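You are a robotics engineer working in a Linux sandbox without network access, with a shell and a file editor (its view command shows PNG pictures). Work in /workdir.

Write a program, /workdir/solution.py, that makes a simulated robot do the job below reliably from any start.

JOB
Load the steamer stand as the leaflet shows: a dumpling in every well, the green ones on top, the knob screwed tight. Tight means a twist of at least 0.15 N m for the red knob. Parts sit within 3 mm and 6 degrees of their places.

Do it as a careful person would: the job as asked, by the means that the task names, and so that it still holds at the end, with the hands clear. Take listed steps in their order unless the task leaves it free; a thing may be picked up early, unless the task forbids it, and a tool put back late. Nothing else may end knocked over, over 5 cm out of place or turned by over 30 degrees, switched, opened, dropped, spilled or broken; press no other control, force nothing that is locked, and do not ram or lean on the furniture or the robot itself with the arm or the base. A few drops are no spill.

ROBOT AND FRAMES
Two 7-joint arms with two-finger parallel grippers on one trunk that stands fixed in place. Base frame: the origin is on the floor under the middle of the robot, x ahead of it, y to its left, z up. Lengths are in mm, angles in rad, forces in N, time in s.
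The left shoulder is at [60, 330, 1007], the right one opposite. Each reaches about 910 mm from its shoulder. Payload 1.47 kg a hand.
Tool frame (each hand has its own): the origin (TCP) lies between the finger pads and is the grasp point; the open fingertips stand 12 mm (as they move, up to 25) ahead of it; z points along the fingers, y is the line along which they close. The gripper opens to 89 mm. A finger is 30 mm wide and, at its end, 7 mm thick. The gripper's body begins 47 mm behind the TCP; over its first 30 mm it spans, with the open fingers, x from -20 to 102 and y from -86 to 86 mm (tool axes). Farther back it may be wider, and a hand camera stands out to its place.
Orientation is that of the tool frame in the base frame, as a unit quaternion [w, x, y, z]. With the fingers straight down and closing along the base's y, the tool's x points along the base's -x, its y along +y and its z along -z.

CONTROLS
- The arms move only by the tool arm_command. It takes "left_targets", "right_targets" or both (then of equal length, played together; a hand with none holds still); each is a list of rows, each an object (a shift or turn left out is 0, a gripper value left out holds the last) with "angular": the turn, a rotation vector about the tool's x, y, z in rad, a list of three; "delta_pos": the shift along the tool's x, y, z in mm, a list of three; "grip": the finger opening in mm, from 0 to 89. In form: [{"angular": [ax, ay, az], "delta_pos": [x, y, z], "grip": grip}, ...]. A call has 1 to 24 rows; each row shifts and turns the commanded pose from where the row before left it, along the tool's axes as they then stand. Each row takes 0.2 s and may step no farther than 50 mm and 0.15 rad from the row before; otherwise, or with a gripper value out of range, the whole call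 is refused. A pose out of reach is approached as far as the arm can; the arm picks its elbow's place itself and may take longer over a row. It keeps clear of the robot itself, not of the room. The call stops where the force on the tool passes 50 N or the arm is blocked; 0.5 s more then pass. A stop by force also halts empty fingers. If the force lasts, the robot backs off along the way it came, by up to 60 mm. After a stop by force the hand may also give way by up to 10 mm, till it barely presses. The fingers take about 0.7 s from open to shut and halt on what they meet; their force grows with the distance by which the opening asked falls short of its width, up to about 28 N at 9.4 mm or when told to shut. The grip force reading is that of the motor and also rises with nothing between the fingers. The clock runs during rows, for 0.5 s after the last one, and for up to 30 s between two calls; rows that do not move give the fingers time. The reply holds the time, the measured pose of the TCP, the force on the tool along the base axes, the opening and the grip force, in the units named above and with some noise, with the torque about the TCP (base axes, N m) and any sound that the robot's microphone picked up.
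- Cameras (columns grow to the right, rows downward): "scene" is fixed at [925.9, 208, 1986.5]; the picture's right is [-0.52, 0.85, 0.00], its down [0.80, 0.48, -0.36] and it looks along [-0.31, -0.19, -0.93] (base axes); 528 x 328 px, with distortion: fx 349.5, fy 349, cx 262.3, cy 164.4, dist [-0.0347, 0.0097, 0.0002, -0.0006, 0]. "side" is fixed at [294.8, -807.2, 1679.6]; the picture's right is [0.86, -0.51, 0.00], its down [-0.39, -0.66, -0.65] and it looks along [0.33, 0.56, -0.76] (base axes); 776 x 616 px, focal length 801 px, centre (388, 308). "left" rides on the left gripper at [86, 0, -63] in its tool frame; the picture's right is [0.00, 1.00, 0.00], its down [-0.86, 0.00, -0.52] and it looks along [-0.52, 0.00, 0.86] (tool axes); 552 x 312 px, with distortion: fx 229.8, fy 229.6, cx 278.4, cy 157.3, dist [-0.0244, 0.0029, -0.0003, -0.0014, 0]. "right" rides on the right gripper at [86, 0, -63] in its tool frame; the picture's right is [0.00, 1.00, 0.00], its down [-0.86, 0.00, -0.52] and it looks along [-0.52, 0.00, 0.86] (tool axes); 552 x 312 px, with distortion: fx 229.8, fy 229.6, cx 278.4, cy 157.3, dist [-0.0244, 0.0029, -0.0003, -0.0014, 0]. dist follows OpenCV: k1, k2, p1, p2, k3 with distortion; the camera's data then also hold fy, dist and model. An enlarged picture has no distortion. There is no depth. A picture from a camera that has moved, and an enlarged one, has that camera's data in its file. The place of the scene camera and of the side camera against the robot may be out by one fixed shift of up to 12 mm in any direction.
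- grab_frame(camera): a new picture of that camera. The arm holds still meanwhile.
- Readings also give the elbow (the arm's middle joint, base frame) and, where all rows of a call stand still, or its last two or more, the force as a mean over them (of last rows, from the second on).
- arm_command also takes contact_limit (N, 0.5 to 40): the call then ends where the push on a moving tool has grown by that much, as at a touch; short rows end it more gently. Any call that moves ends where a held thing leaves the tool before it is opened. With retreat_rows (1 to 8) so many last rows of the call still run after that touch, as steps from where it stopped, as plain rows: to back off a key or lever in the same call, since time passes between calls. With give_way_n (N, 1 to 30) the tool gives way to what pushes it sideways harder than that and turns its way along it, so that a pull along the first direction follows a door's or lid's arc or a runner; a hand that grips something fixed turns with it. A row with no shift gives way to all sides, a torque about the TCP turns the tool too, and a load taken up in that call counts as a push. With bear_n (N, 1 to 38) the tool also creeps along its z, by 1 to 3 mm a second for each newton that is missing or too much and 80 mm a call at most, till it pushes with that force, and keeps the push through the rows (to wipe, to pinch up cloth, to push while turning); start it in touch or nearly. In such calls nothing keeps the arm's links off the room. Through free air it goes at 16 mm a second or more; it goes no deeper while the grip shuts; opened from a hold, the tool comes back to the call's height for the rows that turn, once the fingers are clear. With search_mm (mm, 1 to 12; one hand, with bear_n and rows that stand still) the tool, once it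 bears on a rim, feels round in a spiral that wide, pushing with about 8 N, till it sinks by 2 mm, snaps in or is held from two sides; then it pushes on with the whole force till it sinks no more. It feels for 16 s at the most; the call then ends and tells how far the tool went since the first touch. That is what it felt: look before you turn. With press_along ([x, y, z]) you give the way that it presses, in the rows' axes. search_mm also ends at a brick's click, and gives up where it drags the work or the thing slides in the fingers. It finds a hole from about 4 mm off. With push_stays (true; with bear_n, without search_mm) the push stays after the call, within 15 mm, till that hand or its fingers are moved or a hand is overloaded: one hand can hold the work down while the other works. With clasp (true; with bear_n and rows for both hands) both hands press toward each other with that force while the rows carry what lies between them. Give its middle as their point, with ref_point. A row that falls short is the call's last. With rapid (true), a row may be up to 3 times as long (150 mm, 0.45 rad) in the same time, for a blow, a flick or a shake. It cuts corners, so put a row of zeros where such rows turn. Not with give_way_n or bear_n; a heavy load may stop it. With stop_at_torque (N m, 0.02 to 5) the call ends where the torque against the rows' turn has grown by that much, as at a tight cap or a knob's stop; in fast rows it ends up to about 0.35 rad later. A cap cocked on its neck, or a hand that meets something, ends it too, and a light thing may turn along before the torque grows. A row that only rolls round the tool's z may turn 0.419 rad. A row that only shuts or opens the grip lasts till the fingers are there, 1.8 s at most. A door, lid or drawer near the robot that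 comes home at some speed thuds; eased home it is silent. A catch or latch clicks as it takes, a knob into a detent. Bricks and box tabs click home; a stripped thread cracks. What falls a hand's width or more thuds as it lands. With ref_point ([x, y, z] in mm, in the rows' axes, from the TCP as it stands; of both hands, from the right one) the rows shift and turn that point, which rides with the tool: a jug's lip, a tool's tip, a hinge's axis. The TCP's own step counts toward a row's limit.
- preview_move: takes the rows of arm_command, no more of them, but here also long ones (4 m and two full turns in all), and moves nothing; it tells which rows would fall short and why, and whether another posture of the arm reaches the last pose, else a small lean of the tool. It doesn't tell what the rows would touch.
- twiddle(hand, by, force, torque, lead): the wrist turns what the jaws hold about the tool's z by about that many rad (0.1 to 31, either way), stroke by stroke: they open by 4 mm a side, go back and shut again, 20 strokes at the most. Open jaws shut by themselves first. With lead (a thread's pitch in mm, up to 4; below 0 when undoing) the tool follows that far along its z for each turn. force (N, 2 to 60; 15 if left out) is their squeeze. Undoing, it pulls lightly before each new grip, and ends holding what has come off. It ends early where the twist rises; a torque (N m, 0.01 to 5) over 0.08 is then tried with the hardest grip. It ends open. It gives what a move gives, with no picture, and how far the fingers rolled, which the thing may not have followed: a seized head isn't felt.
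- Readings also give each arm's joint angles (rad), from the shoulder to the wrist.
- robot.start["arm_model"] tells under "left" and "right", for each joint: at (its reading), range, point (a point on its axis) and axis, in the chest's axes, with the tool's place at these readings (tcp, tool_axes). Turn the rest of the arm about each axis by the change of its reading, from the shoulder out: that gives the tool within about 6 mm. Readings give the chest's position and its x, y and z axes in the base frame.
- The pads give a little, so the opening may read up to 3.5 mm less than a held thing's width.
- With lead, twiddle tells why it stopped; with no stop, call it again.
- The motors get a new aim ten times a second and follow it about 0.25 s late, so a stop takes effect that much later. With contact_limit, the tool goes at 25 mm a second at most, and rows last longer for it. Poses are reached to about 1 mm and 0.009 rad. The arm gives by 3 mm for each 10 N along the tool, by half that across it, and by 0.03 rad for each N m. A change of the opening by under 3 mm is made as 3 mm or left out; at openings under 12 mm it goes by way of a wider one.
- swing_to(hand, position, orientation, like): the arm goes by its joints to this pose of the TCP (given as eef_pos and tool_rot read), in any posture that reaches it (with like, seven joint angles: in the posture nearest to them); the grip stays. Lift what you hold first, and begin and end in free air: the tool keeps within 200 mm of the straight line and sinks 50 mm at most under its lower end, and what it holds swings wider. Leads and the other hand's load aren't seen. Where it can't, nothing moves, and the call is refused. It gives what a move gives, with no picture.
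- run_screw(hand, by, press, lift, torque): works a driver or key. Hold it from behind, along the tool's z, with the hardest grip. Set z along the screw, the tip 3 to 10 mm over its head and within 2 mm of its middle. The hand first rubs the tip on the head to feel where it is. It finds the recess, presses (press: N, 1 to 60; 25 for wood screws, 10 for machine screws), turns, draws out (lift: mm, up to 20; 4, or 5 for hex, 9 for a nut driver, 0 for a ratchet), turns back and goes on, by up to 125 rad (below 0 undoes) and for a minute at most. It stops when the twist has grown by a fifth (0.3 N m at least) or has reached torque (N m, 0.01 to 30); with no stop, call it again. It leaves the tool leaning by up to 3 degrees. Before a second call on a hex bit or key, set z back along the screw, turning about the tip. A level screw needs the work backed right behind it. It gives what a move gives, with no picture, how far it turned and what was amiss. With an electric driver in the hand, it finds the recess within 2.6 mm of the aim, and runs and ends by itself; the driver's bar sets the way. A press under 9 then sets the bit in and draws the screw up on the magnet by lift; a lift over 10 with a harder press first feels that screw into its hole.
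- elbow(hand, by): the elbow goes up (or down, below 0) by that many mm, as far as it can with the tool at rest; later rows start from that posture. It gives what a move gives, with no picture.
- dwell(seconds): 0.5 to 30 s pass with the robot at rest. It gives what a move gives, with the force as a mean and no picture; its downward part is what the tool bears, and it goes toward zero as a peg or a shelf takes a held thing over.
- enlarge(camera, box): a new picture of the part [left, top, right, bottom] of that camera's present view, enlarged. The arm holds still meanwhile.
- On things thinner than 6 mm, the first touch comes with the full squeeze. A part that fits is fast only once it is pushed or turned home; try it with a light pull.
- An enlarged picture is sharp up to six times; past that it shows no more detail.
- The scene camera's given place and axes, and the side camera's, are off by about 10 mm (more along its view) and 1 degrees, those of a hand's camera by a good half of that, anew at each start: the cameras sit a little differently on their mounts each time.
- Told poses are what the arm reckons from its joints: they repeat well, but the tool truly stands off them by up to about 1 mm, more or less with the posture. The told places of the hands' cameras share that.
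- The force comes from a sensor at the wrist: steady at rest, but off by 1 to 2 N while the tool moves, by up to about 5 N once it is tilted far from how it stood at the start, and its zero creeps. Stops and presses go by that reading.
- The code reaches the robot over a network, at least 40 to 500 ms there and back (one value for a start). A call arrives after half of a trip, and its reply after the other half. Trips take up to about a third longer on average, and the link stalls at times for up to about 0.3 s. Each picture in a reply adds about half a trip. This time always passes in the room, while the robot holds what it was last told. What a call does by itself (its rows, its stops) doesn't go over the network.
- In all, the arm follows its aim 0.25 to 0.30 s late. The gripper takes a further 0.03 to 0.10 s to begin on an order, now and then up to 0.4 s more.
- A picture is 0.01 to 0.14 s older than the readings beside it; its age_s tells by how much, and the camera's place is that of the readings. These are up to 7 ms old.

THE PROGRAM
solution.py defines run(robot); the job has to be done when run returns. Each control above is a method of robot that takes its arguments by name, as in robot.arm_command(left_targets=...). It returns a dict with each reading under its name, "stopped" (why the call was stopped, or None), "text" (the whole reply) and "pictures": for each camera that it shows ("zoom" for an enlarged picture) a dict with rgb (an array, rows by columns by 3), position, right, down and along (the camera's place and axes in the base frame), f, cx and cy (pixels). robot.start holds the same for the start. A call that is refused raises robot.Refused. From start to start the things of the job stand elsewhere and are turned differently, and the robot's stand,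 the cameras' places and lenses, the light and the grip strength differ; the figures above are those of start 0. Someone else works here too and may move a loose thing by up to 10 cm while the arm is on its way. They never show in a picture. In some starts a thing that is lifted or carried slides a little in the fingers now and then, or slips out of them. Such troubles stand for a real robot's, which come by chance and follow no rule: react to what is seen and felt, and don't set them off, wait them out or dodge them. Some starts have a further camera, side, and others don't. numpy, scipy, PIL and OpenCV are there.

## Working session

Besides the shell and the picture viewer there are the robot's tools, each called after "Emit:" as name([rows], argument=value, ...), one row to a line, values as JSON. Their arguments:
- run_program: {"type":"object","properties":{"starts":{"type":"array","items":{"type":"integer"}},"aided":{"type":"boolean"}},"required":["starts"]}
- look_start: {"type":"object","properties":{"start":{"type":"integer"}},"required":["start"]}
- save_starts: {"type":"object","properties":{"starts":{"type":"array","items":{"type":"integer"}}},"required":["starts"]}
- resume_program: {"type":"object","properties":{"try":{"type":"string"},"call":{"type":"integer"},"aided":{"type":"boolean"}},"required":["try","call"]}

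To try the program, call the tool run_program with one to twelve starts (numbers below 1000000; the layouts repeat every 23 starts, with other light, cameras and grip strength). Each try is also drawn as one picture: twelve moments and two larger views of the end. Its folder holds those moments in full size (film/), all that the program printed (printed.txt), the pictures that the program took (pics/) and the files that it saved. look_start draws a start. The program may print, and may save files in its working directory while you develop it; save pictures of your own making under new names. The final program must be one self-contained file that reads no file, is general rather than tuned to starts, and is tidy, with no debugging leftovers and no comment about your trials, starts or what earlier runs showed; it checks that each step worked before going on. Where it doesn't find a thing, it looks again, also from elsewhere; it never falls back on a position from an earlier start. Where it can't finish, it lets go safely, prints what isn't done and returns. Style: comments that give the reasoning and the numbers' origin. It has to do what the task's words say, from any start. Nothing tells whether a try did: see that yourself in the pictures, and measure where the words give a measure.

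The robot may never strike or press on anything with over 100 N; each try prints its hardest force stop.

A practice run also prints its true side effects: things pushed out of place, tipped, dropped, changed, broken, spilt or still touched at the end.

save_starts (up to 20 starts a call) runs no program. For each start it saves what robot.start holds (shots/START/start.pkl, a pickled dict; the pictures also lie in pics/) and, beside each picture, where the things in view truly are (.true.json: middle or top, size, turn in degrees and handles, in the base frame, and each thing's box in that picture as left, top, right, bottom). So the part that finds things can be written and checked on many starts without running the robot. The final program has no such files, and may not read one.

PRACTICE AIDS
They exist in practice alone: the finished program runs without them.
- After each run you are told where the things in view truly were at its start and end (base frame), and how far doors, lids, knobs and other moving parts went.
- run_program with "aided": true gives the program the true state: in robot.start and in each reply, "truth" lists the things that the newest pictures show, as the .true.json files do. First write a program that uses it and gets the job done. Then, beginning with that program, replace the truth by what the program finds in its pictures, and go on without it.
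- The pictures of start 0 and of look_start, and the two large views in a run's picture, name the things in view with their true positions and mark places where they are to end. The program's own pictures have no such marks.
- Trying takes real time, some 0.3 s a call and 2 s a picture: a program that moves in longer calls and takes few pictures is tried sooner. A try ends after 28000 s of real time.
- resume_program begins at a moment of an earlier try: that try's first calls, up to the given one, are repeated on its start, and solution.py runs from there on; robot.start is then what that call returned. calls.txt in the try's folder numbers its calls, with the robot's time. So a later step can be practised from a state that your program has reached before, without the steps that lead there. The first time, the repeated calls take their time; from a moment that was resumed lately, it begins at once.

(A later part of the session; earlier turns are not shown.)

```bash
cd /workdir && cat src/e_scene.py src/f_plan.py
```

```text
# ----------------------------------------------------------------------------------------------
# What lies where
# ----------------------------------------------------------------------------------------------
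SMALL = (WHEAT, GREEN, SHORT, LONG, KNOB)


def colour_mask(view, colour):
    return colour(*np.moveaxis(view.tone, -1, 0))


def thick_spots(mask, least, apart):
    """Pixel places (column, row) and radii of the largest circles that fit a mask, `apart` from each other."""
    depth = cv2.distanceTransform(np.pad(mask, 1).astype(np.uint8), cv2.DIST_L2, 5)[1:-1, 1:-1]
    spots = []
    while depth.max() >= least:
        _, radius, _, place = cv2.minMaxLoc(depth)
        spots.append((np.array(place, float), radius))
        cv2.circle(depth, place, round(max(apart, 1.4 * radius)), 0, -1)
    return spots


def blobs(view, kind, scale, nearer):
    """Pixels at which a part of this kind may be, at this scale or up to so many times nearer."""
    mask = colour_mask(view, kind.colour) & (view.covered < 0.5)
    if kind is WHEAT:
        mask &= view.contrast < 0.10 + 0.15 / scale
    mask = cv2.morphologyEx(mask.astype(np.uint8), cv2.MORPH_OPEN, disc(scale))
    # Highlights and bores leave holes.
    mask = ndimage.binary_fill_holes(cv2.morphologyEx(mask, cv2.MORPH_CLOSE, disc((0 if kind is WHEAT else 3) * scale)))
    if kind in (WHEAT, GREEN):
        return [uv for uv, radius in thick_spots(mask, 9 * scale, 26 * scale) if radius < 24 * scale * nearer]
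    count, _, stats, centres = cv2.connectedComponentsWithStats(mask.astype(np.uint8))
    return [centres[i] for i in range(1, count) if 130 < stats[i, 4] / scale ** 2 < 1600 * nearer ** 2]


def coloured_share(views, thing):
    """How much of the thing's inside has its kind's colour."""
    shares = []
    for view in views:
        uv = outline(view, thing)[1]
        middle = view.project(thing.centre)
        uv = np.concatenate([middle + k * (uv - middle) for k in (0.6, 0.7, 0.8)])
        smooth = sample(view.contrast, uv) < 0.08 + 0.08 / view.scale(thing.centre)
        shares.append(thing.kind.colour(*sample(view.tone, uv).T) & (smooth | (thing.kind is not WHEAT)))
    return np.concatenate(shares + [[False]]).mean()


def best_pose(views, kind, point, floors, enough):
    """The pose that explains the pictures best, of a part near `point` that rests at one of these heights."""
    def each(thing, slack):      # views from different postures disagree by a millimetre, so each may shift it
        fits = [fit_outline([view], thing, slack, (2, 1.2)) for view in views]
        return replace(thing, match=np.mean([fit.match for fit in fits]))

    def resting(frame, floor):
        guess = Thing(kind, point * [1, 1, 0], frame)
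        return replace(guess, centre=guess.centre + UP * (floor - guess.bottom()))

    upright = max((each(fit_outline(views, resting(np.eye(3), floor), (10, 10, 0.1, 0.1), (9, 6, 4, 2)), (1, 1, 0.3, 0.1))
                   for floor in floors), key=lambda fit: fit.match)
    upright.frame = np.eye(3)
    if upright.match > enough:
        return upright
    starts = ([(90, yaw) for yaw in range(0, 180, 45)] if kind in (SHORT, LONG) else
              [(90, yaw) for yaw in range(0, 360, 45)] + [(180, 0)] if kind is KNOB else
              [(tilt, yaw) for tilt in (30, 71, 159) for yaw in range(0, 360, 90 // min(len(views), 2))])
    fits = [fit_outline(views, resting(turn(heading(yaw), tilt), min(floors)), (10, 10, 3, 30), (9, 6, 4, 2, 1.2))
            for tilt, yaw in starts]
    fits = [each(fit_outline(views, fit, (10, 10, 3, 30), (2, 1.2)), (1, 1, 1, 0.1))
            for fit in sorted(fits, key=lambda fit: -fit.match)[:4]]
    best = max(fits, key=lambda fit: fit.match)
    if len(views) > 1: dbg('     poses', round(upright.match, 2), [(round(f.match, 2), round(tilt_of(f.axis)), round(bearing(f.axis)), round(f.bottom(), 1)) for f in fits])  #DBG
    return best if best.match > upright.match + 0.05 and tilt_of(best.axis) > 10 else upright


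class Table:
    """The board's outline and the furniture round it, worked out from views from above."""

    HALF = np.array([124.0, 500.0])      # half the board's size
    CELL = 2.5
    GRID = np.stack(np.meshgrid(np.arange(300, 1000, CELL), np.arange(-850, 850, CELL), indexing="ij"), -1)

    def chart(self, views, colour, z):
        """For each cell of the plane at this height, the share of the views that show this colour there."""
        points = np.dstack([self.GRID, np.full(self.GRID.shape[:2], z)])
        votes, seen = np.zeros((2, *points.shape[:2]))
        for view in views:
            uv = view.project(points)
            shown = view.shows(uv)
            seen += shown
            votes += shown * sample(colour_mask(view, colour).astype(np.float32), uv)
        return votes / np.maximum(seen, 1)

    def discs(self, views, kind, floor):
        """Steel discs of this kind's size that rest at this height, each with the views that show it."""
        steel = (self.chart(views, is_steel, floor + kind.height) > 0.4).astype(np.uint8)
        steel = ndimage.binary_fill_holes(cv2.morphologyEx(steel, cv2.MORPH_CLOSE, disc(2)))
        found = []
        for (column, row), _ in thick_spots(steel, 40 / self.CELL, 100 / self.CELL):
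            guess = standing(kind, self.GRID[int(row), int(column)], floor)
            near = [view for view in views if view.holds(view.project(guess.centre), -30)]
            found.append((fit_outline(near, guess, (30, 30, 0.3, 2), (20, 14, 8, 4, 2), 1.5), near))
        return sorted(found, key=lambda pair: -pair[0].match)

    def find_plates(self, views):
        """The plates that lie on the table: discs with vents."""
        plates = [max((fit_vents(near, replace(rim, frame=rim.frame @ turn(UP, yaw)), (10, 10, 4, 6, 20))
                       for yaw in range(0, 90, 15)), key=lambda fit: fit.match)
                  for rim, near in self.discs(views, PLATE, BOARD_Z)]
        return [replace(plate, sure=True) for plate in plates if plate.match >= 14 and plate.centre[2] < BOARD_Z + 25]

    def find_board(self, views):
        """The board is wood with cloth beyond its far edge and its ends.  (The floor before it looks like wood.)"""
        evidence = (self.chart(views, is_wood, BOARD_Z) - self.chart(views, is_cloth, BOARD_Z)).astype(np.float32)
        offsets = np.moveaxis(np.mgrid[-80:81, -220:221], 0, -1) * self.CELL
        best = -np.inf
        for angle in np.arange(-5, 5.1, 0.5):
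            axes = turn(UP, angle)[:2, :2]
            across, along = np.moveaxis(offsets @ axes, -1, 0)
            inside = np.minimum(self.HALF[0] - across, self.HALF[1] - abs(along))
            template = (np.clip(inside / 2, -1, 1) * (abs(inside) < 25) + 0.1 * (inside > 25)) * (across > -self.HALF[0])
            _, score, _, (column, row) = cv2.minMaxLoc(cv2.filter2D(evidence, -1, template, borderType=cv2.BORDER_CONSTANT))
            if score > best:
                best, self.middle, self.axes = score, self.GRID[row, column], axes

    def inset(self, points):
        """How far points lie inside the board's outline; below 0 if outside."""
        return (self.HALF - abs((points[..., :2] - self.middle) @ self.axes)).min(-1)

    def before(self, points):
        """How far points lie before the board's near edge, where the table ends too."""
        return -self.HALF[0] - (points[..., :2] - self.middle) @ self.axes[:, 0]

    def floor(self, points, margin=0.0):
        return np.where(self.inset(points) > -margin, BOARD_Z, CLOTH_Z)

    def is_open(self, view, point):
        """Whether a point lies on the board or amid bare cloth, not on furniture or beyond the table."""
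        around = view.project(point * [1, 1, 0] + UP * CLOTH_Z + ring(30, 24))
        around = around[view.shows(around)]
        return self.inset(point) > -5 or self.before(point) < 10 and is_cloth(*sample(view.tone, around).T).sum() > 0.3 * len(around)

    def floors(self, point):
        """What a part at this place may rest on: near the board's edge, either."""
        return sorted({float(self.floor(point, -20)), float(self.floor(point, 20))})

    def find_parts(self, views, tier=None):
        """The small parts on the board, on the cloth and on the stand's top plate, the surest first."""
        sightings = []
        for view in views:
            scale = float(view.scale(view.at_height(view.centre, BOARD_Z + 10)))
            for kind in SMALL:
                for uv in blobs(view, kind, scale, 1.6 if tier else 1.0):
                    floors = self.floors(view.at_height(uv, BOARD_Z + 12))
                    if tier:
                        off = [np.linalg.norm((view.at_height(uv, z) - tier.centre)[:2])
                               for z in np.linspace(tier.centre[2] + 10, BOARD_Z + 50, 4)]
                        if off[0] < PLATE.radius - 8:
                            floors = [tier.place(WELLS[0])[2]]
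                        elif min(off) < PLATE.radius - 8:      # a glimpse of a lower tier
                            continue
                    point = view.at_height(uv, floors[-1] + kind.height * (0.5 if kind in (WHEAT, GREEN) else 0.7))
                    if view.holds(uv, 11 * scale) and (floors[0] > BOARD_Z or self.is_open(view, point)):
                        thing = best_pose([view], kind, point, floors, 0.72)
                        share = coloured_share([view], thing)
                        LOG.append(('cand', kind.name, thing.centre, thing.axis, thing.match, share, view.n))  #DBG
                        if thing.match > 0.55 and share > 0.45:
                            sightings.append(thing)
        found = []
        for thing in sorted(sightings, key=lambda thing: -thing.match):
            if all(np.linalg.norm((thing.centre - other.centre)[:2]) > 18 for other in found):
                same = [s for s in sightings if s.kind is thing.kind and np.linalg.norm(s.centre - thing.centre) < 16]
                chances = sum(view.holds(view.project(thing.centre), 20 * view.scale(thing.centre)) for view in views)
                found.append(replace(thing, match=thing.match - 0.12 * max(chances - len(same), 0)))
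        return sorted(found, key=lambda thing: -thing.match)

    def find_furniture(self, views, things):
        """Points on all beside the board that no line of sight to bare cloth, or to a part, has cleared."""
        masks = []
        for view in views:
            scale = float(view.scale(view.at_height(view.centre, BOARD_Z)))
            pixels = np.dstack(np.meshgrid(*map(np.arange, view.size)))
            other = (~colour_mask(view, is_cloth) & (self.inset(view.at_height(pixels, BOARD_Z)) < -5)).astype(np.uint8)
            for thing in things:
                cv2.fillConvexPoly(other, cv2.convexHull(view.project(thing.place(thing.kind.shell * 1.1)).astype(np.int32)), 0)
            other = cv2.morphologyEx(other, cv2.MORPH_OPEN, disc(5 * scale))       # shadows leave slivers only
            count, labels, stats, _ = cv2.connectedComponentsWithStats(other)
            white = np.bincount(labels.ravel(), (colour_mask(view, is_steel) | colour_mask(view, is_wheat)).ravel())
            flour = (stats[:, 4] < 2500 * scale ** 2) & (white > 0.6 * stats[:, 4])
            other[flour[labels]] = 0
            masks.append(cv2.morphologyEx(other, cv2.MORPH_CLOSE, disc(4 * scale)))
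        points = []
        for step, low, high in (4, 0, 48), (10, 48, 248):       # finely where the fingers go
            cells = np.moveaxis(np.mgrid[350:1050:step, -800:800:step, low + step / 2:high:step], 0, -1) + UP * CLOTH_Z
            solid = (self.inset(cells) < -6) & (self.before(cells) < 0)
            seen = np.zeros_like(solid)
            for view, mask in zip(views, masks):
                index = np.nonzero(solid)
                uv = view.project(cells[index])
                shown = view.shows(uv)
                seen[index] |= shown
                solid[index] = ~shown | (sample(mask, uv) > 0)
            points.append(cells[solid & seen & ~ndimage.binary_erosion(solid, border_value=1)])
        edge = np.concatenate([np.linspace(a, b, 200) for a, b in zip([(-1, -1), (-1, 1), (1, 1), (1, -1)],
                                                                     [(-1, 1), (1, 1), (1, -1), (-1, -1)])])
        self.furniture = np.concatenate(points)
        self.rim = np.c_[self.middle + (edge * self.HALF) @ self.axes.T, np.full(len(edge), BOARD_Z - 3)]


def measure_tint(camera, views):
    """The board is by far the commonest brown in view; its tone tells a camera's cast and exposure."""
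    tones = np.concatenate([view.raw_tone[::4, ::4].reshape(-1, 3) for view in views])
    brown = tones[(tones[:, 0] > 0.17) & (tones[:, 0] < 0.55) & (tones[:, 1] < -0.1)]
    camera.tint = np.median(brown, 0)
    for view in views:
        view.__dict__.pop("tone", None)


# ----------------------------------------------------------------------------------------------
# Choosing how to hold a part and how to get there
# ----------------------------------------------------------------------------------------------
@dataclass
class Grip:
    top: float          # height above the part's foot up to which its sides are parallel enough to hold
    bites: tuple        # how far below that the fingertips may reach
    waist: float        # the height at which it is widest
    width: float        # the gap that reads while it is held
    closed: float       # the opening to ask for
    opening: float      # the opening that passes it


# A dumpling dents from 7 N on; an opening of 33 mm squeezes it with about 3 N.
GRIPS = {WHEAT: Grip(16, (8, 6), 12.5, 34, 33, 46), GREEN: Grip(16, (8, 6), 12.5, 34, 33, 46),
         SHORT: Grip(22, (12, 9, 6), 11, 19, 0, 28), LONG: Grip(38, (15, 10, 6), 19, 19, 0, 28),
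         KNOB: Grip(28.5, (12, 8), 23, 30.5, 0, 40), PLATE: Grip(17, (12,), 17, 6, 0, 14)}
ROOMY = 6.0        # clearance beyond which more is no better: three times the error of eye and arm together
BACK = 70.0        # how far short of its goal the hand halts to look


@dataclass(eq=False)
class Hold:
    """A way to hold a part: the fingers close across its axis and lean by `pitch` against it."""
    pitch: float
    height: float       # where the fingertips cross the axis, above the part's centre
    spot: tuple         # that place in the tool frame
    cost: float

    def poses(self, centres, frames):
        R = frames @ attitude(0, self.pitch)
        return centres + self.height * frames[..., 2] - R @ self.spot, R


def holds_for(kind):
    """The holds worth trying, the plainest and firmest first."""
    grip = GRIPS[kind]
    tip = fingertip(grip.width)
    if kind is PLATE:       # by the rim, on either side of the hand
        return [Hold(0, grip.top - grip.bites[0] - kind.height / 2, (0, side * 72, tip), 0) for side in (1, -1)]
    holds = []
    for pitch in (0, 10, -10, 20, -20, 28, -28, 34, -36, 40, -44, -52, -60):
        for bite in grip.bites:
            for x in (0, 5, -5, 10, -10):
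                # The pad touches along the axis, from the fingertip to the part's top or the pad's side.
                length = min(bite, (14 - x * np.sign(pitch)) / max(abs(math.sin(math.radians(pitch))), 0.01))
                if length >= 5:
                    cost = abs(pitch) / 25 + (x / 10) ** 2 + 2 * (1 - length / grip.bites[0])
                    holds.append(Hold(pitch, grip.top - bite - kind.height / 2, (x, 0, tip), cost))
    # A part that has fallen over can also be taken round its waist, from any side, to be turned.
    for pitch in (side * angle for angle in (50, 60, 71, 90, 105, 120, 135, 159, 180) for side in (1, -1)):
        for depth, x in (7, 0), (4, 0), (5, 7), (5, -7):
            holds.append(Hold(pitch, grip.waist - kind.height / 2, (x, 0, tip - depth), 2.5 + (7 - depth) / 4 + abs(x) / 14))
    return sorted(holds, key=lambda hold: hold.cost)


HOLDS = {kind: holds_for(kind) for kind in GRIPS}


class Room:
    """Answers how much room an arm has in given poses."""

    def __init__(self, table, things):
        self.table = table
        self.points = np.concatenate([table.furniture, table.rim] + [t.place(t.kind.shell) for t in things]).astype(np.float32)

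    def clearance(self, arm, ps, Rs, boxes, enough=ROOMY):
        """For each pose, the least distance from these boxes to anything, up to `enough`."""
        tips = ps[:, None] + corners(boxes).reshape(-1, 3) @ np.swapaxes(Rs, 1, 2)
        # Heights are known better than outlines, so the table may come 3 mm closer.
        least = np.minimum((tips[..., 2] - self.table.floor(tips, 3)).min(1) + 3, enough)
        low, high = boxes[:, ::2].astype(np.float32), boxes[:, 1::2].astype(np.float32)
        for start in range(0, len(ps), 24):
            part = slice(start, start + 24)
            span = tips[part].reshape(-1, 3)
            points = self.points[((self.points > span.min(0) - enough) & (self.points < span.max(0) + enough)).all(1)]
            local = (points - ps[part, None].astype(np.float32)) @ Rs[part].astype(np.float32)
            pose, index = np.nonzero(((local > low.min(0) - enough) & (local < high.max(0) + enough)).all(2))
            out = np.maximum(low - local[pose, index, None], local[pose, index, None] - high)
            distance = np.linalg.norm(np.maximum(out, 0), axis=2) + np.minimum(out.max(2), 0)
            np.minimum.at(least, start + pose, distance.min(1))
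        # The wrist and the forearm that rises from it, as two balls.
        wrist = arm.wrist(ps, Rs)
        for centre in wrist, wrist + 110 * unit(unit((arm.shoulder - wrist) * [1, 1, 0]) + 0.6 * UP):
            least = np.minimum(least, self.tall.query(centre, distance_upper_bound=100)[0] - 68)
        return least

    @cached_property
    def tall(self):
        return cKDTree(self.points[self.points[:, 2] > BOARD_Z + 50])

    def hidden(self, thing, eye):
        """The share of a thing that other things hide from an eye."""
        sight = unit(thing.centre - eye)
        offsets = self.points - thing.centre
        offsets = offsets[(offsets @ sight < -5) & (self.points[:, 2] > BOARD_Z)]
        across = (offsets - np.outer(offsets @ sight, sight)) @ swing(sight)[:, :2]
        cells = np.floor(across[np.linalg.norm(across, axis=1) < 22] / 8)
        return min(len(np.unique(cells, axis=0)) / 24, 1)

    def rate(self, arm, ps, Rs, gap, ways, length, least):
        """Marks for working poses that are reached by a straight move of this length; -inf if unfit."""
        slack = np.minimum(arm.slack(ps, Rs), arm.slack(ps - length * ways, Rs))
        roll, wrist = arm.roll_room(ps, Rs), arm.wrist(ps, Rs)
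        fit = (slack > 4) & (roll > 25) & (Rs[:, 2, 2] < -0.4) & arm.clear_of_trunk(wrist)
        room = np.full(len(ps), ROOMY)
        for back in np.r_[0, np.arange(12, length, 24), length]:
            if fit.any():
                room[fit] = np.minimum(room[fit], self.clearance(arm, (ps - back * ways)[fit], Rs[fit], hand_boxes(gap)))
                fit &= room >= least
        return np.where(fit, room - ROOMY + np.minimum(slack / 40 - 1, 0) + np.minimum(roll / 70 - 1, 0), -np.inf)

    def route(self, arm, p, R, boxes):
        """Three legs to a pose (up, across and down), as low as leaves 12 mm of room on the way."""
        ends = self.clearance(arm, np.array([arm.p, p]), np.array([arm.R, R]), boxes, 12)
        best = (-np.inf, None)
        for level in np.arange(max(arm.p[2], p[2]), 1130, 25):
            for lean in 0, 1:      # straight up and down, or else along the fingers
                over = [q + (level - q[2]) * (r[:, 2] / r[2, 2] if lean else UP) for q, r in ((arm.p, arm.R), (p, R))]
                over = [arm.tucked(q, r) for q, r in zip(over, (arm.R, R))]
                ps, Rs = arm.sweep((over[0], arm.R), arm.present_twist(), over[1], R)
                legs = [(np.linspace(arm.p, over[0], 8), np.array([arm.R] * 8)), (arm.tucked(ps, Rs), Rs),
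                        (np.linspace(over[1], p, 8), np.array([R] * 8))]
                # Close by either end, the room that is there has to do.
                gone = [np.linalg.norm(ps - q, axis=1) for q in (arm.p, p)]
                needs = [min(ends[0], 5) - 1, np.minimum(np.minimum(*(e - 1 + d / 4 for e, d in zip(ends, gone))), 12),
                         min(ends[1], 5) - 1]
                spare = min((self.clearance(arm, *leg, boxes, 12) - need).min() for leg, need in zip(legs, needs))
                if spare >= 0:
                    return legs
                best = max(best, (spare, legs), key=lambda pair: pair[0])
        if best[0] < -8:
            raise Trouble("no free way for the hand")
        return best[1]


class Goals:
    """Poses in which a part may be let go: every place with every frame.  The hand comes down by `rise`."""

    def __init__(self, kind, places, frames, rise, final):
        rows = [(place + UP * lift, frame, cost + more) for place, cost in places for frame, lift, more in frames]
        self.centres, self.frames, self.costs = map(np.array, zip(*rows))
        self.kind, self.rise, self.final = kind, rise, final

    def rate(self, arm, hold, room, least):
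        ps, Rs = hold.poses(self.centres, self.frames)
        ways = np.tile(-UP, (len(ps), 1))
        return ps, Rs, room.rate(arm, ps, Rs, GRIPS[self.kind].opening, ways, self.rise, least) - self.costs


@dataclass(eq=False)
class Plan:
    arm: Arm
    thing: Thing
    hold: Hold
    pick: tuple         # the tool's pose at the part
    way: np.ndarray     # the direction in which it gets there
    goal: Thing         # the part as it is to be let go
    R: np.ndarray       # the tool's orientation there
    final: bool         # whether that is on the stand
    mark: float


def plan_move(arm, thing, room, goals, least, rng):
    """The best way for an arm to take a part to one of the goals with `least` mm of room, or None."""
    grasps = thing.frame @ turn(UP, np.arange(45, 360, 90) if thing.kind is PLATE else np.arange(0, 360, 15))
    if thing.kind is not PLATE and tilt_of(thing.axis) > 10:       # so that some grasps close exactly level
        grasps = turn(UP, bearing(thing.axis)) @ turn((0, 1, 0), tilt_of(thing.axis)) @ turn(UP, np.arange(0, 360, 15))
    if thing.kind in SPACERS:                                       # either end may go up
        grasps = np.concatenate([grasps, grasps @ turn((1, 0, 0), 180)])
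    best = None
    for hold in HOLDS[thing.kind]:
        if best and best.mark > -hold.cost - goals.costs.min() - 0.4:
            break
        if goals.final and thing.kind is KNOB and (hold.pitch or hold.spot[0]):     # it has to turn about the tool's z
            continue
        ps, Rs = hold.poses(thing.centre, grasps)
        ways = np.concatenate([np.tile(-UP, (len(ps), 1)), Rs[:, :, 2]])
        ps, Rs = np.concatenate([ps, ps]), np.concatenate([Rs, Rs])
        picks = room.rate(arm, ps, Rs, GRIPS[thing.kind].opening, ways, BACK, least)
        picks += (0.1 + thing.misses) * (rng.random(len(ps)) - 1) - 0.2 * (1 + ways[:, 2] > 0.01)
        if picks.max() == -np.inf or best and best.mark > picks.max() - hold.cost - goals.costs.min():
            continue
        qs, Qs, places = goals.rate(arm, hold, room, max(least, 2))
        # Among equals, the pair with the least turn of the wrist between them.
        marks = picks[:, None] + places - abs(arm.twist(ps, Rs)[:, None] - arm.twist(qs, Qs)) / 600 - hold.cost
        i, j = np.unravel_index(marks.argmax(), marks.shape)
        if marks[i, j] > (best.mark if best else -np.inf):
            goal = Thing(thing.kind, goals.centres[j], goals.frames[j])
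            best = Plan(arm, thing, hold, (ps[i], Rs[i]), ways[i], goal, Qs[j], goals.final, marks[i, j])
    return best


def redirect(plan, room, goals):
    """The plan with another goal for the part in the hand, or None."""
    _, Qs, marks = goals.rate(plan.arm, plan.hold, room, 2)
    j = marks.argmax()
    goal = Thing(goals.kind, goals.centres[j], goals.frames[j])
    return replace(plan, goal=goal, R=Qs[j], final=goals.final) if marks[j] > -np.inf else None
```

```bash
cd /workdir && sed -n 1,290p src/g_job.py
```

```text
# ----------------------------------------------------------------------------------------------
# The job
# ----------------------------------------------------------------------------------------------
LEAFLET = [SHORT, PLATE, *[WHEAT] * 4, LONG, PLATE, *[WHEAT] * 4, LONG, PLATE, *[GREEN] * 4, SHORT, KNOB]
TURNS = np.arange(0, 360, 15)
WHOLE, CLEAR = [0, 0, 552, 312], [140, 40, 416, 196]      # a hand camera's view, and the part free of fingers


def apart(a, b):
    """Level distance."""
    return np.linalg.norm((a - b)[..., :2], axis=-1)


class Job:
    def __init__(self, robot):
        self.robot = robot
        self.arms = [Arm(robot, "left"), Arm(robot, "right")]
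        self.table = Table()
        self.loose = []            # the parts that are still to be put on
        self.stand = None
        self.load = []             # the parts on the stand, in order
        self.plan = None           # the last plan on which a part was picked up
        self.rng = np.random.default_rng(0)

    # ---- the state of the stand ----
    @property
    def tier(self):
        """The topmost plate on the stand."""
        return next((thing for thing in self.load[::-1] if thing.kind is PLATE), None)

    def seat(self, kind):
        """A part of this kind as it would sit next on the rod.  The leaflet has the wells on the diagonals."""
        height = sum(HUB if t.kind is PLATE else t.kind.height for t in self.load if t.kind not in DUMPLINGS)
        yaw = bearing(self.tier.frame[:, 0]) if self.tier else 45.0
        return standing(kind, self.stand.centre, BOARD_Z + FOOT.height + height, yaw)

    def empty_wells(self):
        filled = [t.centre for t in self.load if t.kind in DUMPLINGS and t.centre[2] > self.tier.centre[2]]
        return [well for well in self.tier.place(WELLS) if all(apart(well, centre) > 20 for centre in filled)]

    def shift_stand(self, point, yaw=0.0):
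        R = turn(UP, yaw)
        shift = (point - R @ self.stand.centre) * [1, 1, 0]
        self.stand, *self.load = (thing.carried(shift, R) for thing in (self.stand, *self.load))

    def room(self, without=None):
        return Room(self.table, [thing for thing in (self.stand, *self.load, *self.loose) if thing is not without])

    # ---- getting about ----
    def park(self, arm):
        """Out to the arm's own side, above everything, where the other arm never comes."""
        p, R = np.array([400.0, arm.side * 480, 1030]), attitude(arm.side * 120)
        if np.linalg.norm(arm.p - p) > 5:
            self.climb(arm)
            arm.fly(p, R)

    def make_way(self, arm):
        self.park(self.arms[arm is self.arms[0]])

    def climb(self, arm):
        """Up to where the hand passes over the rod."""
        if arm.p[2] < ROD_TOP + 45:
            self.travel(arm, arm.tucked(np.r_[min(arm.p[0], self.stand.centre[0] + 60), arm.p[1], 1010], arm.R), arm.R)

    def travel(self, arm, p, R, opening=None):
        """To a pose by a way that clears all that is known to stand about."""
        gap = arm.gap if opening is None else opening
        if gap < arm.gap - 3:
            arm.grip(opening)
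        legs = self.room().route(arm, p, R, arm.boxes(gap))
        step = 30 if arm.held else 49
        for leg in legs:
            last = leg is legs[-1]
            if last or np.linalg.norm(leg[0][-1] - arm.p) > 1 or not np.allclose(leg[1][-1], arm.R, atol=0.01):
                arm.follow(*leg, step=step, rest=2 * last, grip=opening if leg is not legs[0] else None)

    def overhead(self, arm, x, y):
        """Camera straight down from 340 mm over the board: the fingers then clear the rod by 50 mm."""
        arm.fly(*arm.camera.pose_for(np.array([x, y, BOARD_Z]), 340, 180, 0))

    # ---- looking round ----
    def get_bearings(self):
        """Calibrate the cameras and find the board.  Returns the wide views taken for it."""
        views = []
        for arm in self.arms:
            arm.fly(np.array([400.0, arm.side * 480, 1030]), attitude(arm.side * 120))
        for arm in self.arms:
            for x, y in (740, 260), (620, 260), (700, 120), (700, 420):
                self.overhead(arm, x, arm.side * y)
                if arm.camera.calibrate():
                    break
            self.overhead(arm, 620, arm.side * 260)
            views.append(arm.camera.shoot(WHOLE))
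            measure_tint(arm.camera, views[-1:])
            self.park(arm)
        self.table.find_board(views)
        return views

    def scan(self, wide=None, offset=0.0):
        """Overlapping views of the board and of the cloth beyond it, each 230 mm by 408."""
        views = []
        middle = self.table.middle
        rows = [(Table.HALF[0] + 85, (100, 300, 500)), (73, (600, 400, 200, 0)), (-73, (100, 300, 500))]
        for arm in self.arms:
            self.make_way(arm)
            self.climb(arm)
            if arm.held is None:
                arm.grip(89)
            for x, ys in rows:
                for y in ys:
                    # The clear part of the picture is centred 58 mm beyond the camera.
                    self.overhead(arm, max(middle[0] + x - 58, 440), middle[1] + arm.side * y + offset)
                    views.append(arm.camera.shoot(CLEAR))
                    if wide is not None and x == rows[0][0]:
                        wide.append(arm.camera.shoot(WHOLE))
            measure_tint(arm.camera, [view for view in views if view.camera is arm.camera and view.C[0] > 500])
            self.park(arm)
        return views

    def survey(self, wide=None):
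        """Find the stand and all loose parts anew.  With `wide` views, the furniture too."""
        views = self.scan(wide, 0.0 if self.stand is None else self.rng.uniform(-40, 40))
        if wide is not None:
            self.table.find_board(views + wide)
        plates = self.table.find_plates(views)
        self.find_stand(views, plates)
        known, self.loose = self.loose, []
        for thing in plates + self.table.find_parts(views, self.tier):
            same = [t for t in known if t.kind is thing.kind and apart(t.centre, thing.centre) < 5]
            if any(t.kind is thing.kind and np.linalg.norm(t.centre - thing.centre) < 12 for t in self.load):
                continue
            # A part that was put well inside the board stands; one at its edge, or new, may have tumbled.
            upright = tilt_of(thing.axis) < 10 and self.table.inset(thing.centre) > thing.kind.radius
            self.loose.append(same[0] if same else replace(thing, sure=thing.sure or upright and not known))
        dbg('survey', self.stand.centre, [(k.name, [round(float(t.match), 2) for t in self.loose if t.kind is k]) for k in (*SMALL, PLATE)])  #DBG
        if wide is not None:
            self.table.find_furniture(views + wide, [self.stand, *self.loose])

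    def find_stand(self, views, plates):
        tier = self.tier
        for disc_fit, near in self.table.discs(views, *((PLATE, tier.bottom()) if tier else (FOOT, BOARD_Z))):
            if disc_fit.match > 0.3 and self.table.inset(disc_fit.centre) > 0 and all(
                    apart(disc_fit.centre, plate.centre) > 70 for plate in plates):
                self.stand = self.stand or standing(FOOT, disc_fit.centre, BOARD_Z)
                self.shift_stand(disc_fit.centre)
                if tier:
                    fits = [fit_vents(near, replace(self.tier, frame=tier.frame @ turn(UP, yaw)), (3, 3, 0.5, 0.5, 20))
                            for yaw in (0, 15, -15, 30, -30, 45)]
                    fit = max(fits, key=lambda fit: fit.match)
                    self.shift_stand(disc_fit.centre, wrap(bearing(fit.frame[:, 0]) - bearing(tier.frame[:, 0]), 90))
                return
        raise Lost("the stand is not to be seen")

    def snap(self, arm, point, radius):
        """A close view of a point, without what the rod hides there."""
        view = arm.camera.shoot_at(point, radius)
        rod = lathe([(5.5, BOARD_Z), (5.5, ROD_TOP + 1)]) + self.stand.centre * [1, 1, 0]
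        depth = (rod - view.C) @ unit(point - view.C)
        view.cover(rod[(depth > 10) & (depth < np.linalg.norm(point - view.C) - 12)])
        return view

    def swap(self, old, new):
        self.loose[self.loose.index(old)] = new
        return new

    def inspect(self, thing):
        """Two slanted looks from different sides tell which way up a part lies."""
        room, options = self.room(thing), []
        for arm in self.arms:
            for slant, distance in (45, 170), (30, 200), (60, 210):
                ps, Rs = arm.camera.pose_for(thing.centre, distance, TURNS, slant)
                marks = room.rate(arm, ps, Rs, 60, np.tile(-UP, (len(ps), 1)), 12, 5)
                for p, R, yaw, mark in zip(ps, Rs, TURNS, marks):
                    mark -= abs(slant - 45) / 10 + 6 * room.hidden(thing, p + R @ arm.camera.place)
                    options.append((mark + 0.2 * self.rng.random() - apart(arm.shoulder, thing.centre) / 300, arm, p, R, yaw))
        first = max(options, key=lambda o: o[0])
        second = max(options, key=lambda o: o[0] - abs(abs(wrap(o[4] - first[4])) - 90) / 20 - (o[1] is not first[1]))
        views = []
        for mark, arm, p, R, _ in first, second:
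            if mark > -np.inf:
                self.make_way(arm)
                self.travel(arm, p, R, 60)
                views.append(self.snap(arm, thing.centre, 36))
        on_stand = self.tier and apart(thing.centre, self.tier.centre) < PLATE.radius and thing.centre[2] > self.tier.centre[2]
        floors = [self.tier.place(WELLS[0])[2]] if on_stand else self.table.floors(thing.centre)
        fit = best_pose(views, thing.kind, thing.centre, floors, 0.9)
        dbg('  inspect', thing.kind.name, fit.centre, 'tilt', round(tilt_of(fit.axis)), round(bearing(fit.axis)), 'match', round(fit.match, 2), round(coloured_share(views, fit), 2), off(fit)); LOG.append(('fit', 'inspect', [v.n for v in views], pack(fit)))  #DBG
        if fit.match < 0.45 or coloured_share(views, fit) < 0.3:
            self.loose.remove(thing)
            raise Lost(f"a {thing.kind.name} is not where it was")
        return self.swap(thing, replace(fit, sure=True, misses=thing.misses))

    # ---- choosing ----
    def final_goals(self, kind):
        seat = self.seat(kind)
        frames = [(frame, 0, 0) for frame in turn(UP, TURNS)]
        if kind in DUMPLINGS:      # the far wells first: they have the fewest ways to be reached
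            places = [(well + UP * kind.height / 2, (self.stand.centre[0] + 43 - well[0]) / 100) for well in self.empty_wells()]
            return Goals(kind, places, frames, BACK, True)
        if kind is KNOB:
            return Goals(kind, [(standing(kind, seat.centre, ROD_TOP - 10).centre, 0)], frames, 30, True)
        if kind is PLATE:
            frames = [(seat.frame @ turn(UP, yaw), 0, 0) for yaw in range(45, 360, 90)]
        drops = (0,) if kind is PLATE else (2, 8, 14, 20)      # a spacer may slide the last bit by itself
        return Goals(kind, [(seat.centre + UP * drop, drop / 10) for drop in drops], frames, ROD_TOP + 15 - seat.bottom(), True)

    def spare_goals(self, thing, lying):
        """Free places on the board, where a part is set down to be taken again in a better way."""
        kind = thing.kind
        points = Table.GRID[::6, ::6].reshape(-1, 2)
        points = points[self.table.inset(points) > kind.radius + 18]
        others = [t for t in (self.stand, *self.loose) if t is not thing]
        free = np.min([apart(points, t.centre[:2]) - t.kind.radius - 12 * (t is self.stand) for t in others], 0) - kind.radius
        far = np.max([apart(points, arm.shoulder[:2]) for arm in self.arms], 0)
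        costs = np.where(free > 12, np.maximum(60 - free, 0) / 20 + np.maximum(far - 630, 0) / 25, np.inf)
        places = []
        while len(places) < 4 and costs.min() < np.inf:
            i = costs.argmin()
            places.append((np.r_[points[i], BOARD_Z], costs[i]))
            costs[apart(points, points[i]) < 45] = np.inf
        # A dumpling rights itself from up to 45 degrees, and has another rest at 71.
        tilts = {0: 0, 28: 0.8} if kind in DUMPLINGS else {0: 0}
        if lying:
            tilts |= {71: 2.5, 90: 3.5} if kind in DUMPLINGS else {90: 3}
        frames = []
        for tilt, cost in tilts.items():
            for frame in (turn(UP, TURNS)[:, None] @ turn((0, 1, 0), sorted({tilt, -tilt}))).reshape(-1, 3, 3):
                lift = -Thing(kind, np.zeros(3), frame).bottom()
                frames += [(frame, lift + drop, cost + drop / 3) for drop in ((0, 4) if kind in DUMPLINGS else (0,))]
        return Goals(kind, places, frames, 50, False)

    def choose(self, kind):
        """A plan for the next part.  Straight to the stand if there is room, else by way of the board."""
        def best(thing, goals, least):
            room = self.room(thing)
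            plans = [plan_move(arm, thing, room, goals, least, self.rng) for arm in self.arms]
            return max(filter(None, plans), key=lambda plan: plan.mark - 0.5 * (plan.arm.p[2] == 1030), default=None)

        wanted = LEAFLET[len(self.load):].count(kind)
        things = sorted((t for t in self.loose if t.kind is kind), key=lambda t: -t.match - t.sure)[:wanted]
        if not things:
            raise Lost(f"no {kind.name} is to be seen")
        # First whatever lies on the stand, then the nearest, which makes room round the stand.
        things.sort(key=lambda t: (t.misses, t.centre[2] < BOARD_Z + 30, not t.sure, apart(t.centre, self.stand.centre)))
        for least in 4, 2, 0.5, -1.5:
            for final in True, False:
                for i, thing in enumerate(things):
                    if not thing.sure:
                        if any(t.sure and tilt_of(t.axis) < 10 for t in things) and final:
                            continue
                        thing = things[i] = self.inspect(thing)
                    tumbled = tilt_of(thing.axis) > 10
                    goals = self.final_goals(kind) if final else self.spare_goals(thing, tilt_of(thing.axis) > 110 or tumbled and least < 2)
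                    plan = best(thing, goals, least)
                    if plan:
                        return plan
        raise Trouble(f"no {kind.name} can be reached")

    # ---- handling ----
    def pick(self, plan):
        arm, thing, (p, R) = plan.arm, plan.thing, plan.pick
        kind, grip = thing.kind, GRIPS[thing.kind]
        self.make_way(arm)
        self.travel(arm, p - BACK * plan.way, R, grip.opening)
        view = self.snap(arm, thing.centre, kind.radius + 14)
        if kind is PLATE:
            fit = fit_vents([view], thing, (5, 5, 1, 2, 5))
            found = fit.match >= 8
        else:
            fit = fit_outline([view], thing, (6, 6, 0.3, 0.3))
            found = fit.match > 0.45 and coloured_share([view], fit) > 0.3
        dbg('  hover', fit.centre - thing.centre, round(fit.match, 2), off(fit)); LOG.append(('fit', 'hover', [view.n], pack(fit)))  #DBG
        if not found:
            self.loose.remove(thing)
            raise Lost(f"a {kind.name} is not where it was")
        shift = fit.centre - thing.centre
        thing = self.swap(thing, replace(fit, match=thing.match, misses=thing.misses + 1))
        p, arm.way_out = p + shift, arm.p + shift
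        if self.room(thing).clearance(arm, p[None], R[None], hand_boxes(grip.opening))[0] < -2:
            raise Trouble(f"no room for the fingers at the {kind.name}")
        arm.follow([arm.way_out, p - 30 * plan.way], [R, R], step=25)
        if not arm.creep(p):
            thing.sure = kind is PLATE
            raise Trouble(f"the fingers met something on the way to the {kind.name}")
        arm.grip(grip.closed)
        dbg('  grip', arm.gap, arm.squeeze, 'err', arm.at - p)  #DBG
        if not self.gripped(arm, kind):
            thing.sure = kind is PLATE
            raise Trouble(f"the fingers missed the {kind.name}")
        self.loose.remove(thing)
```

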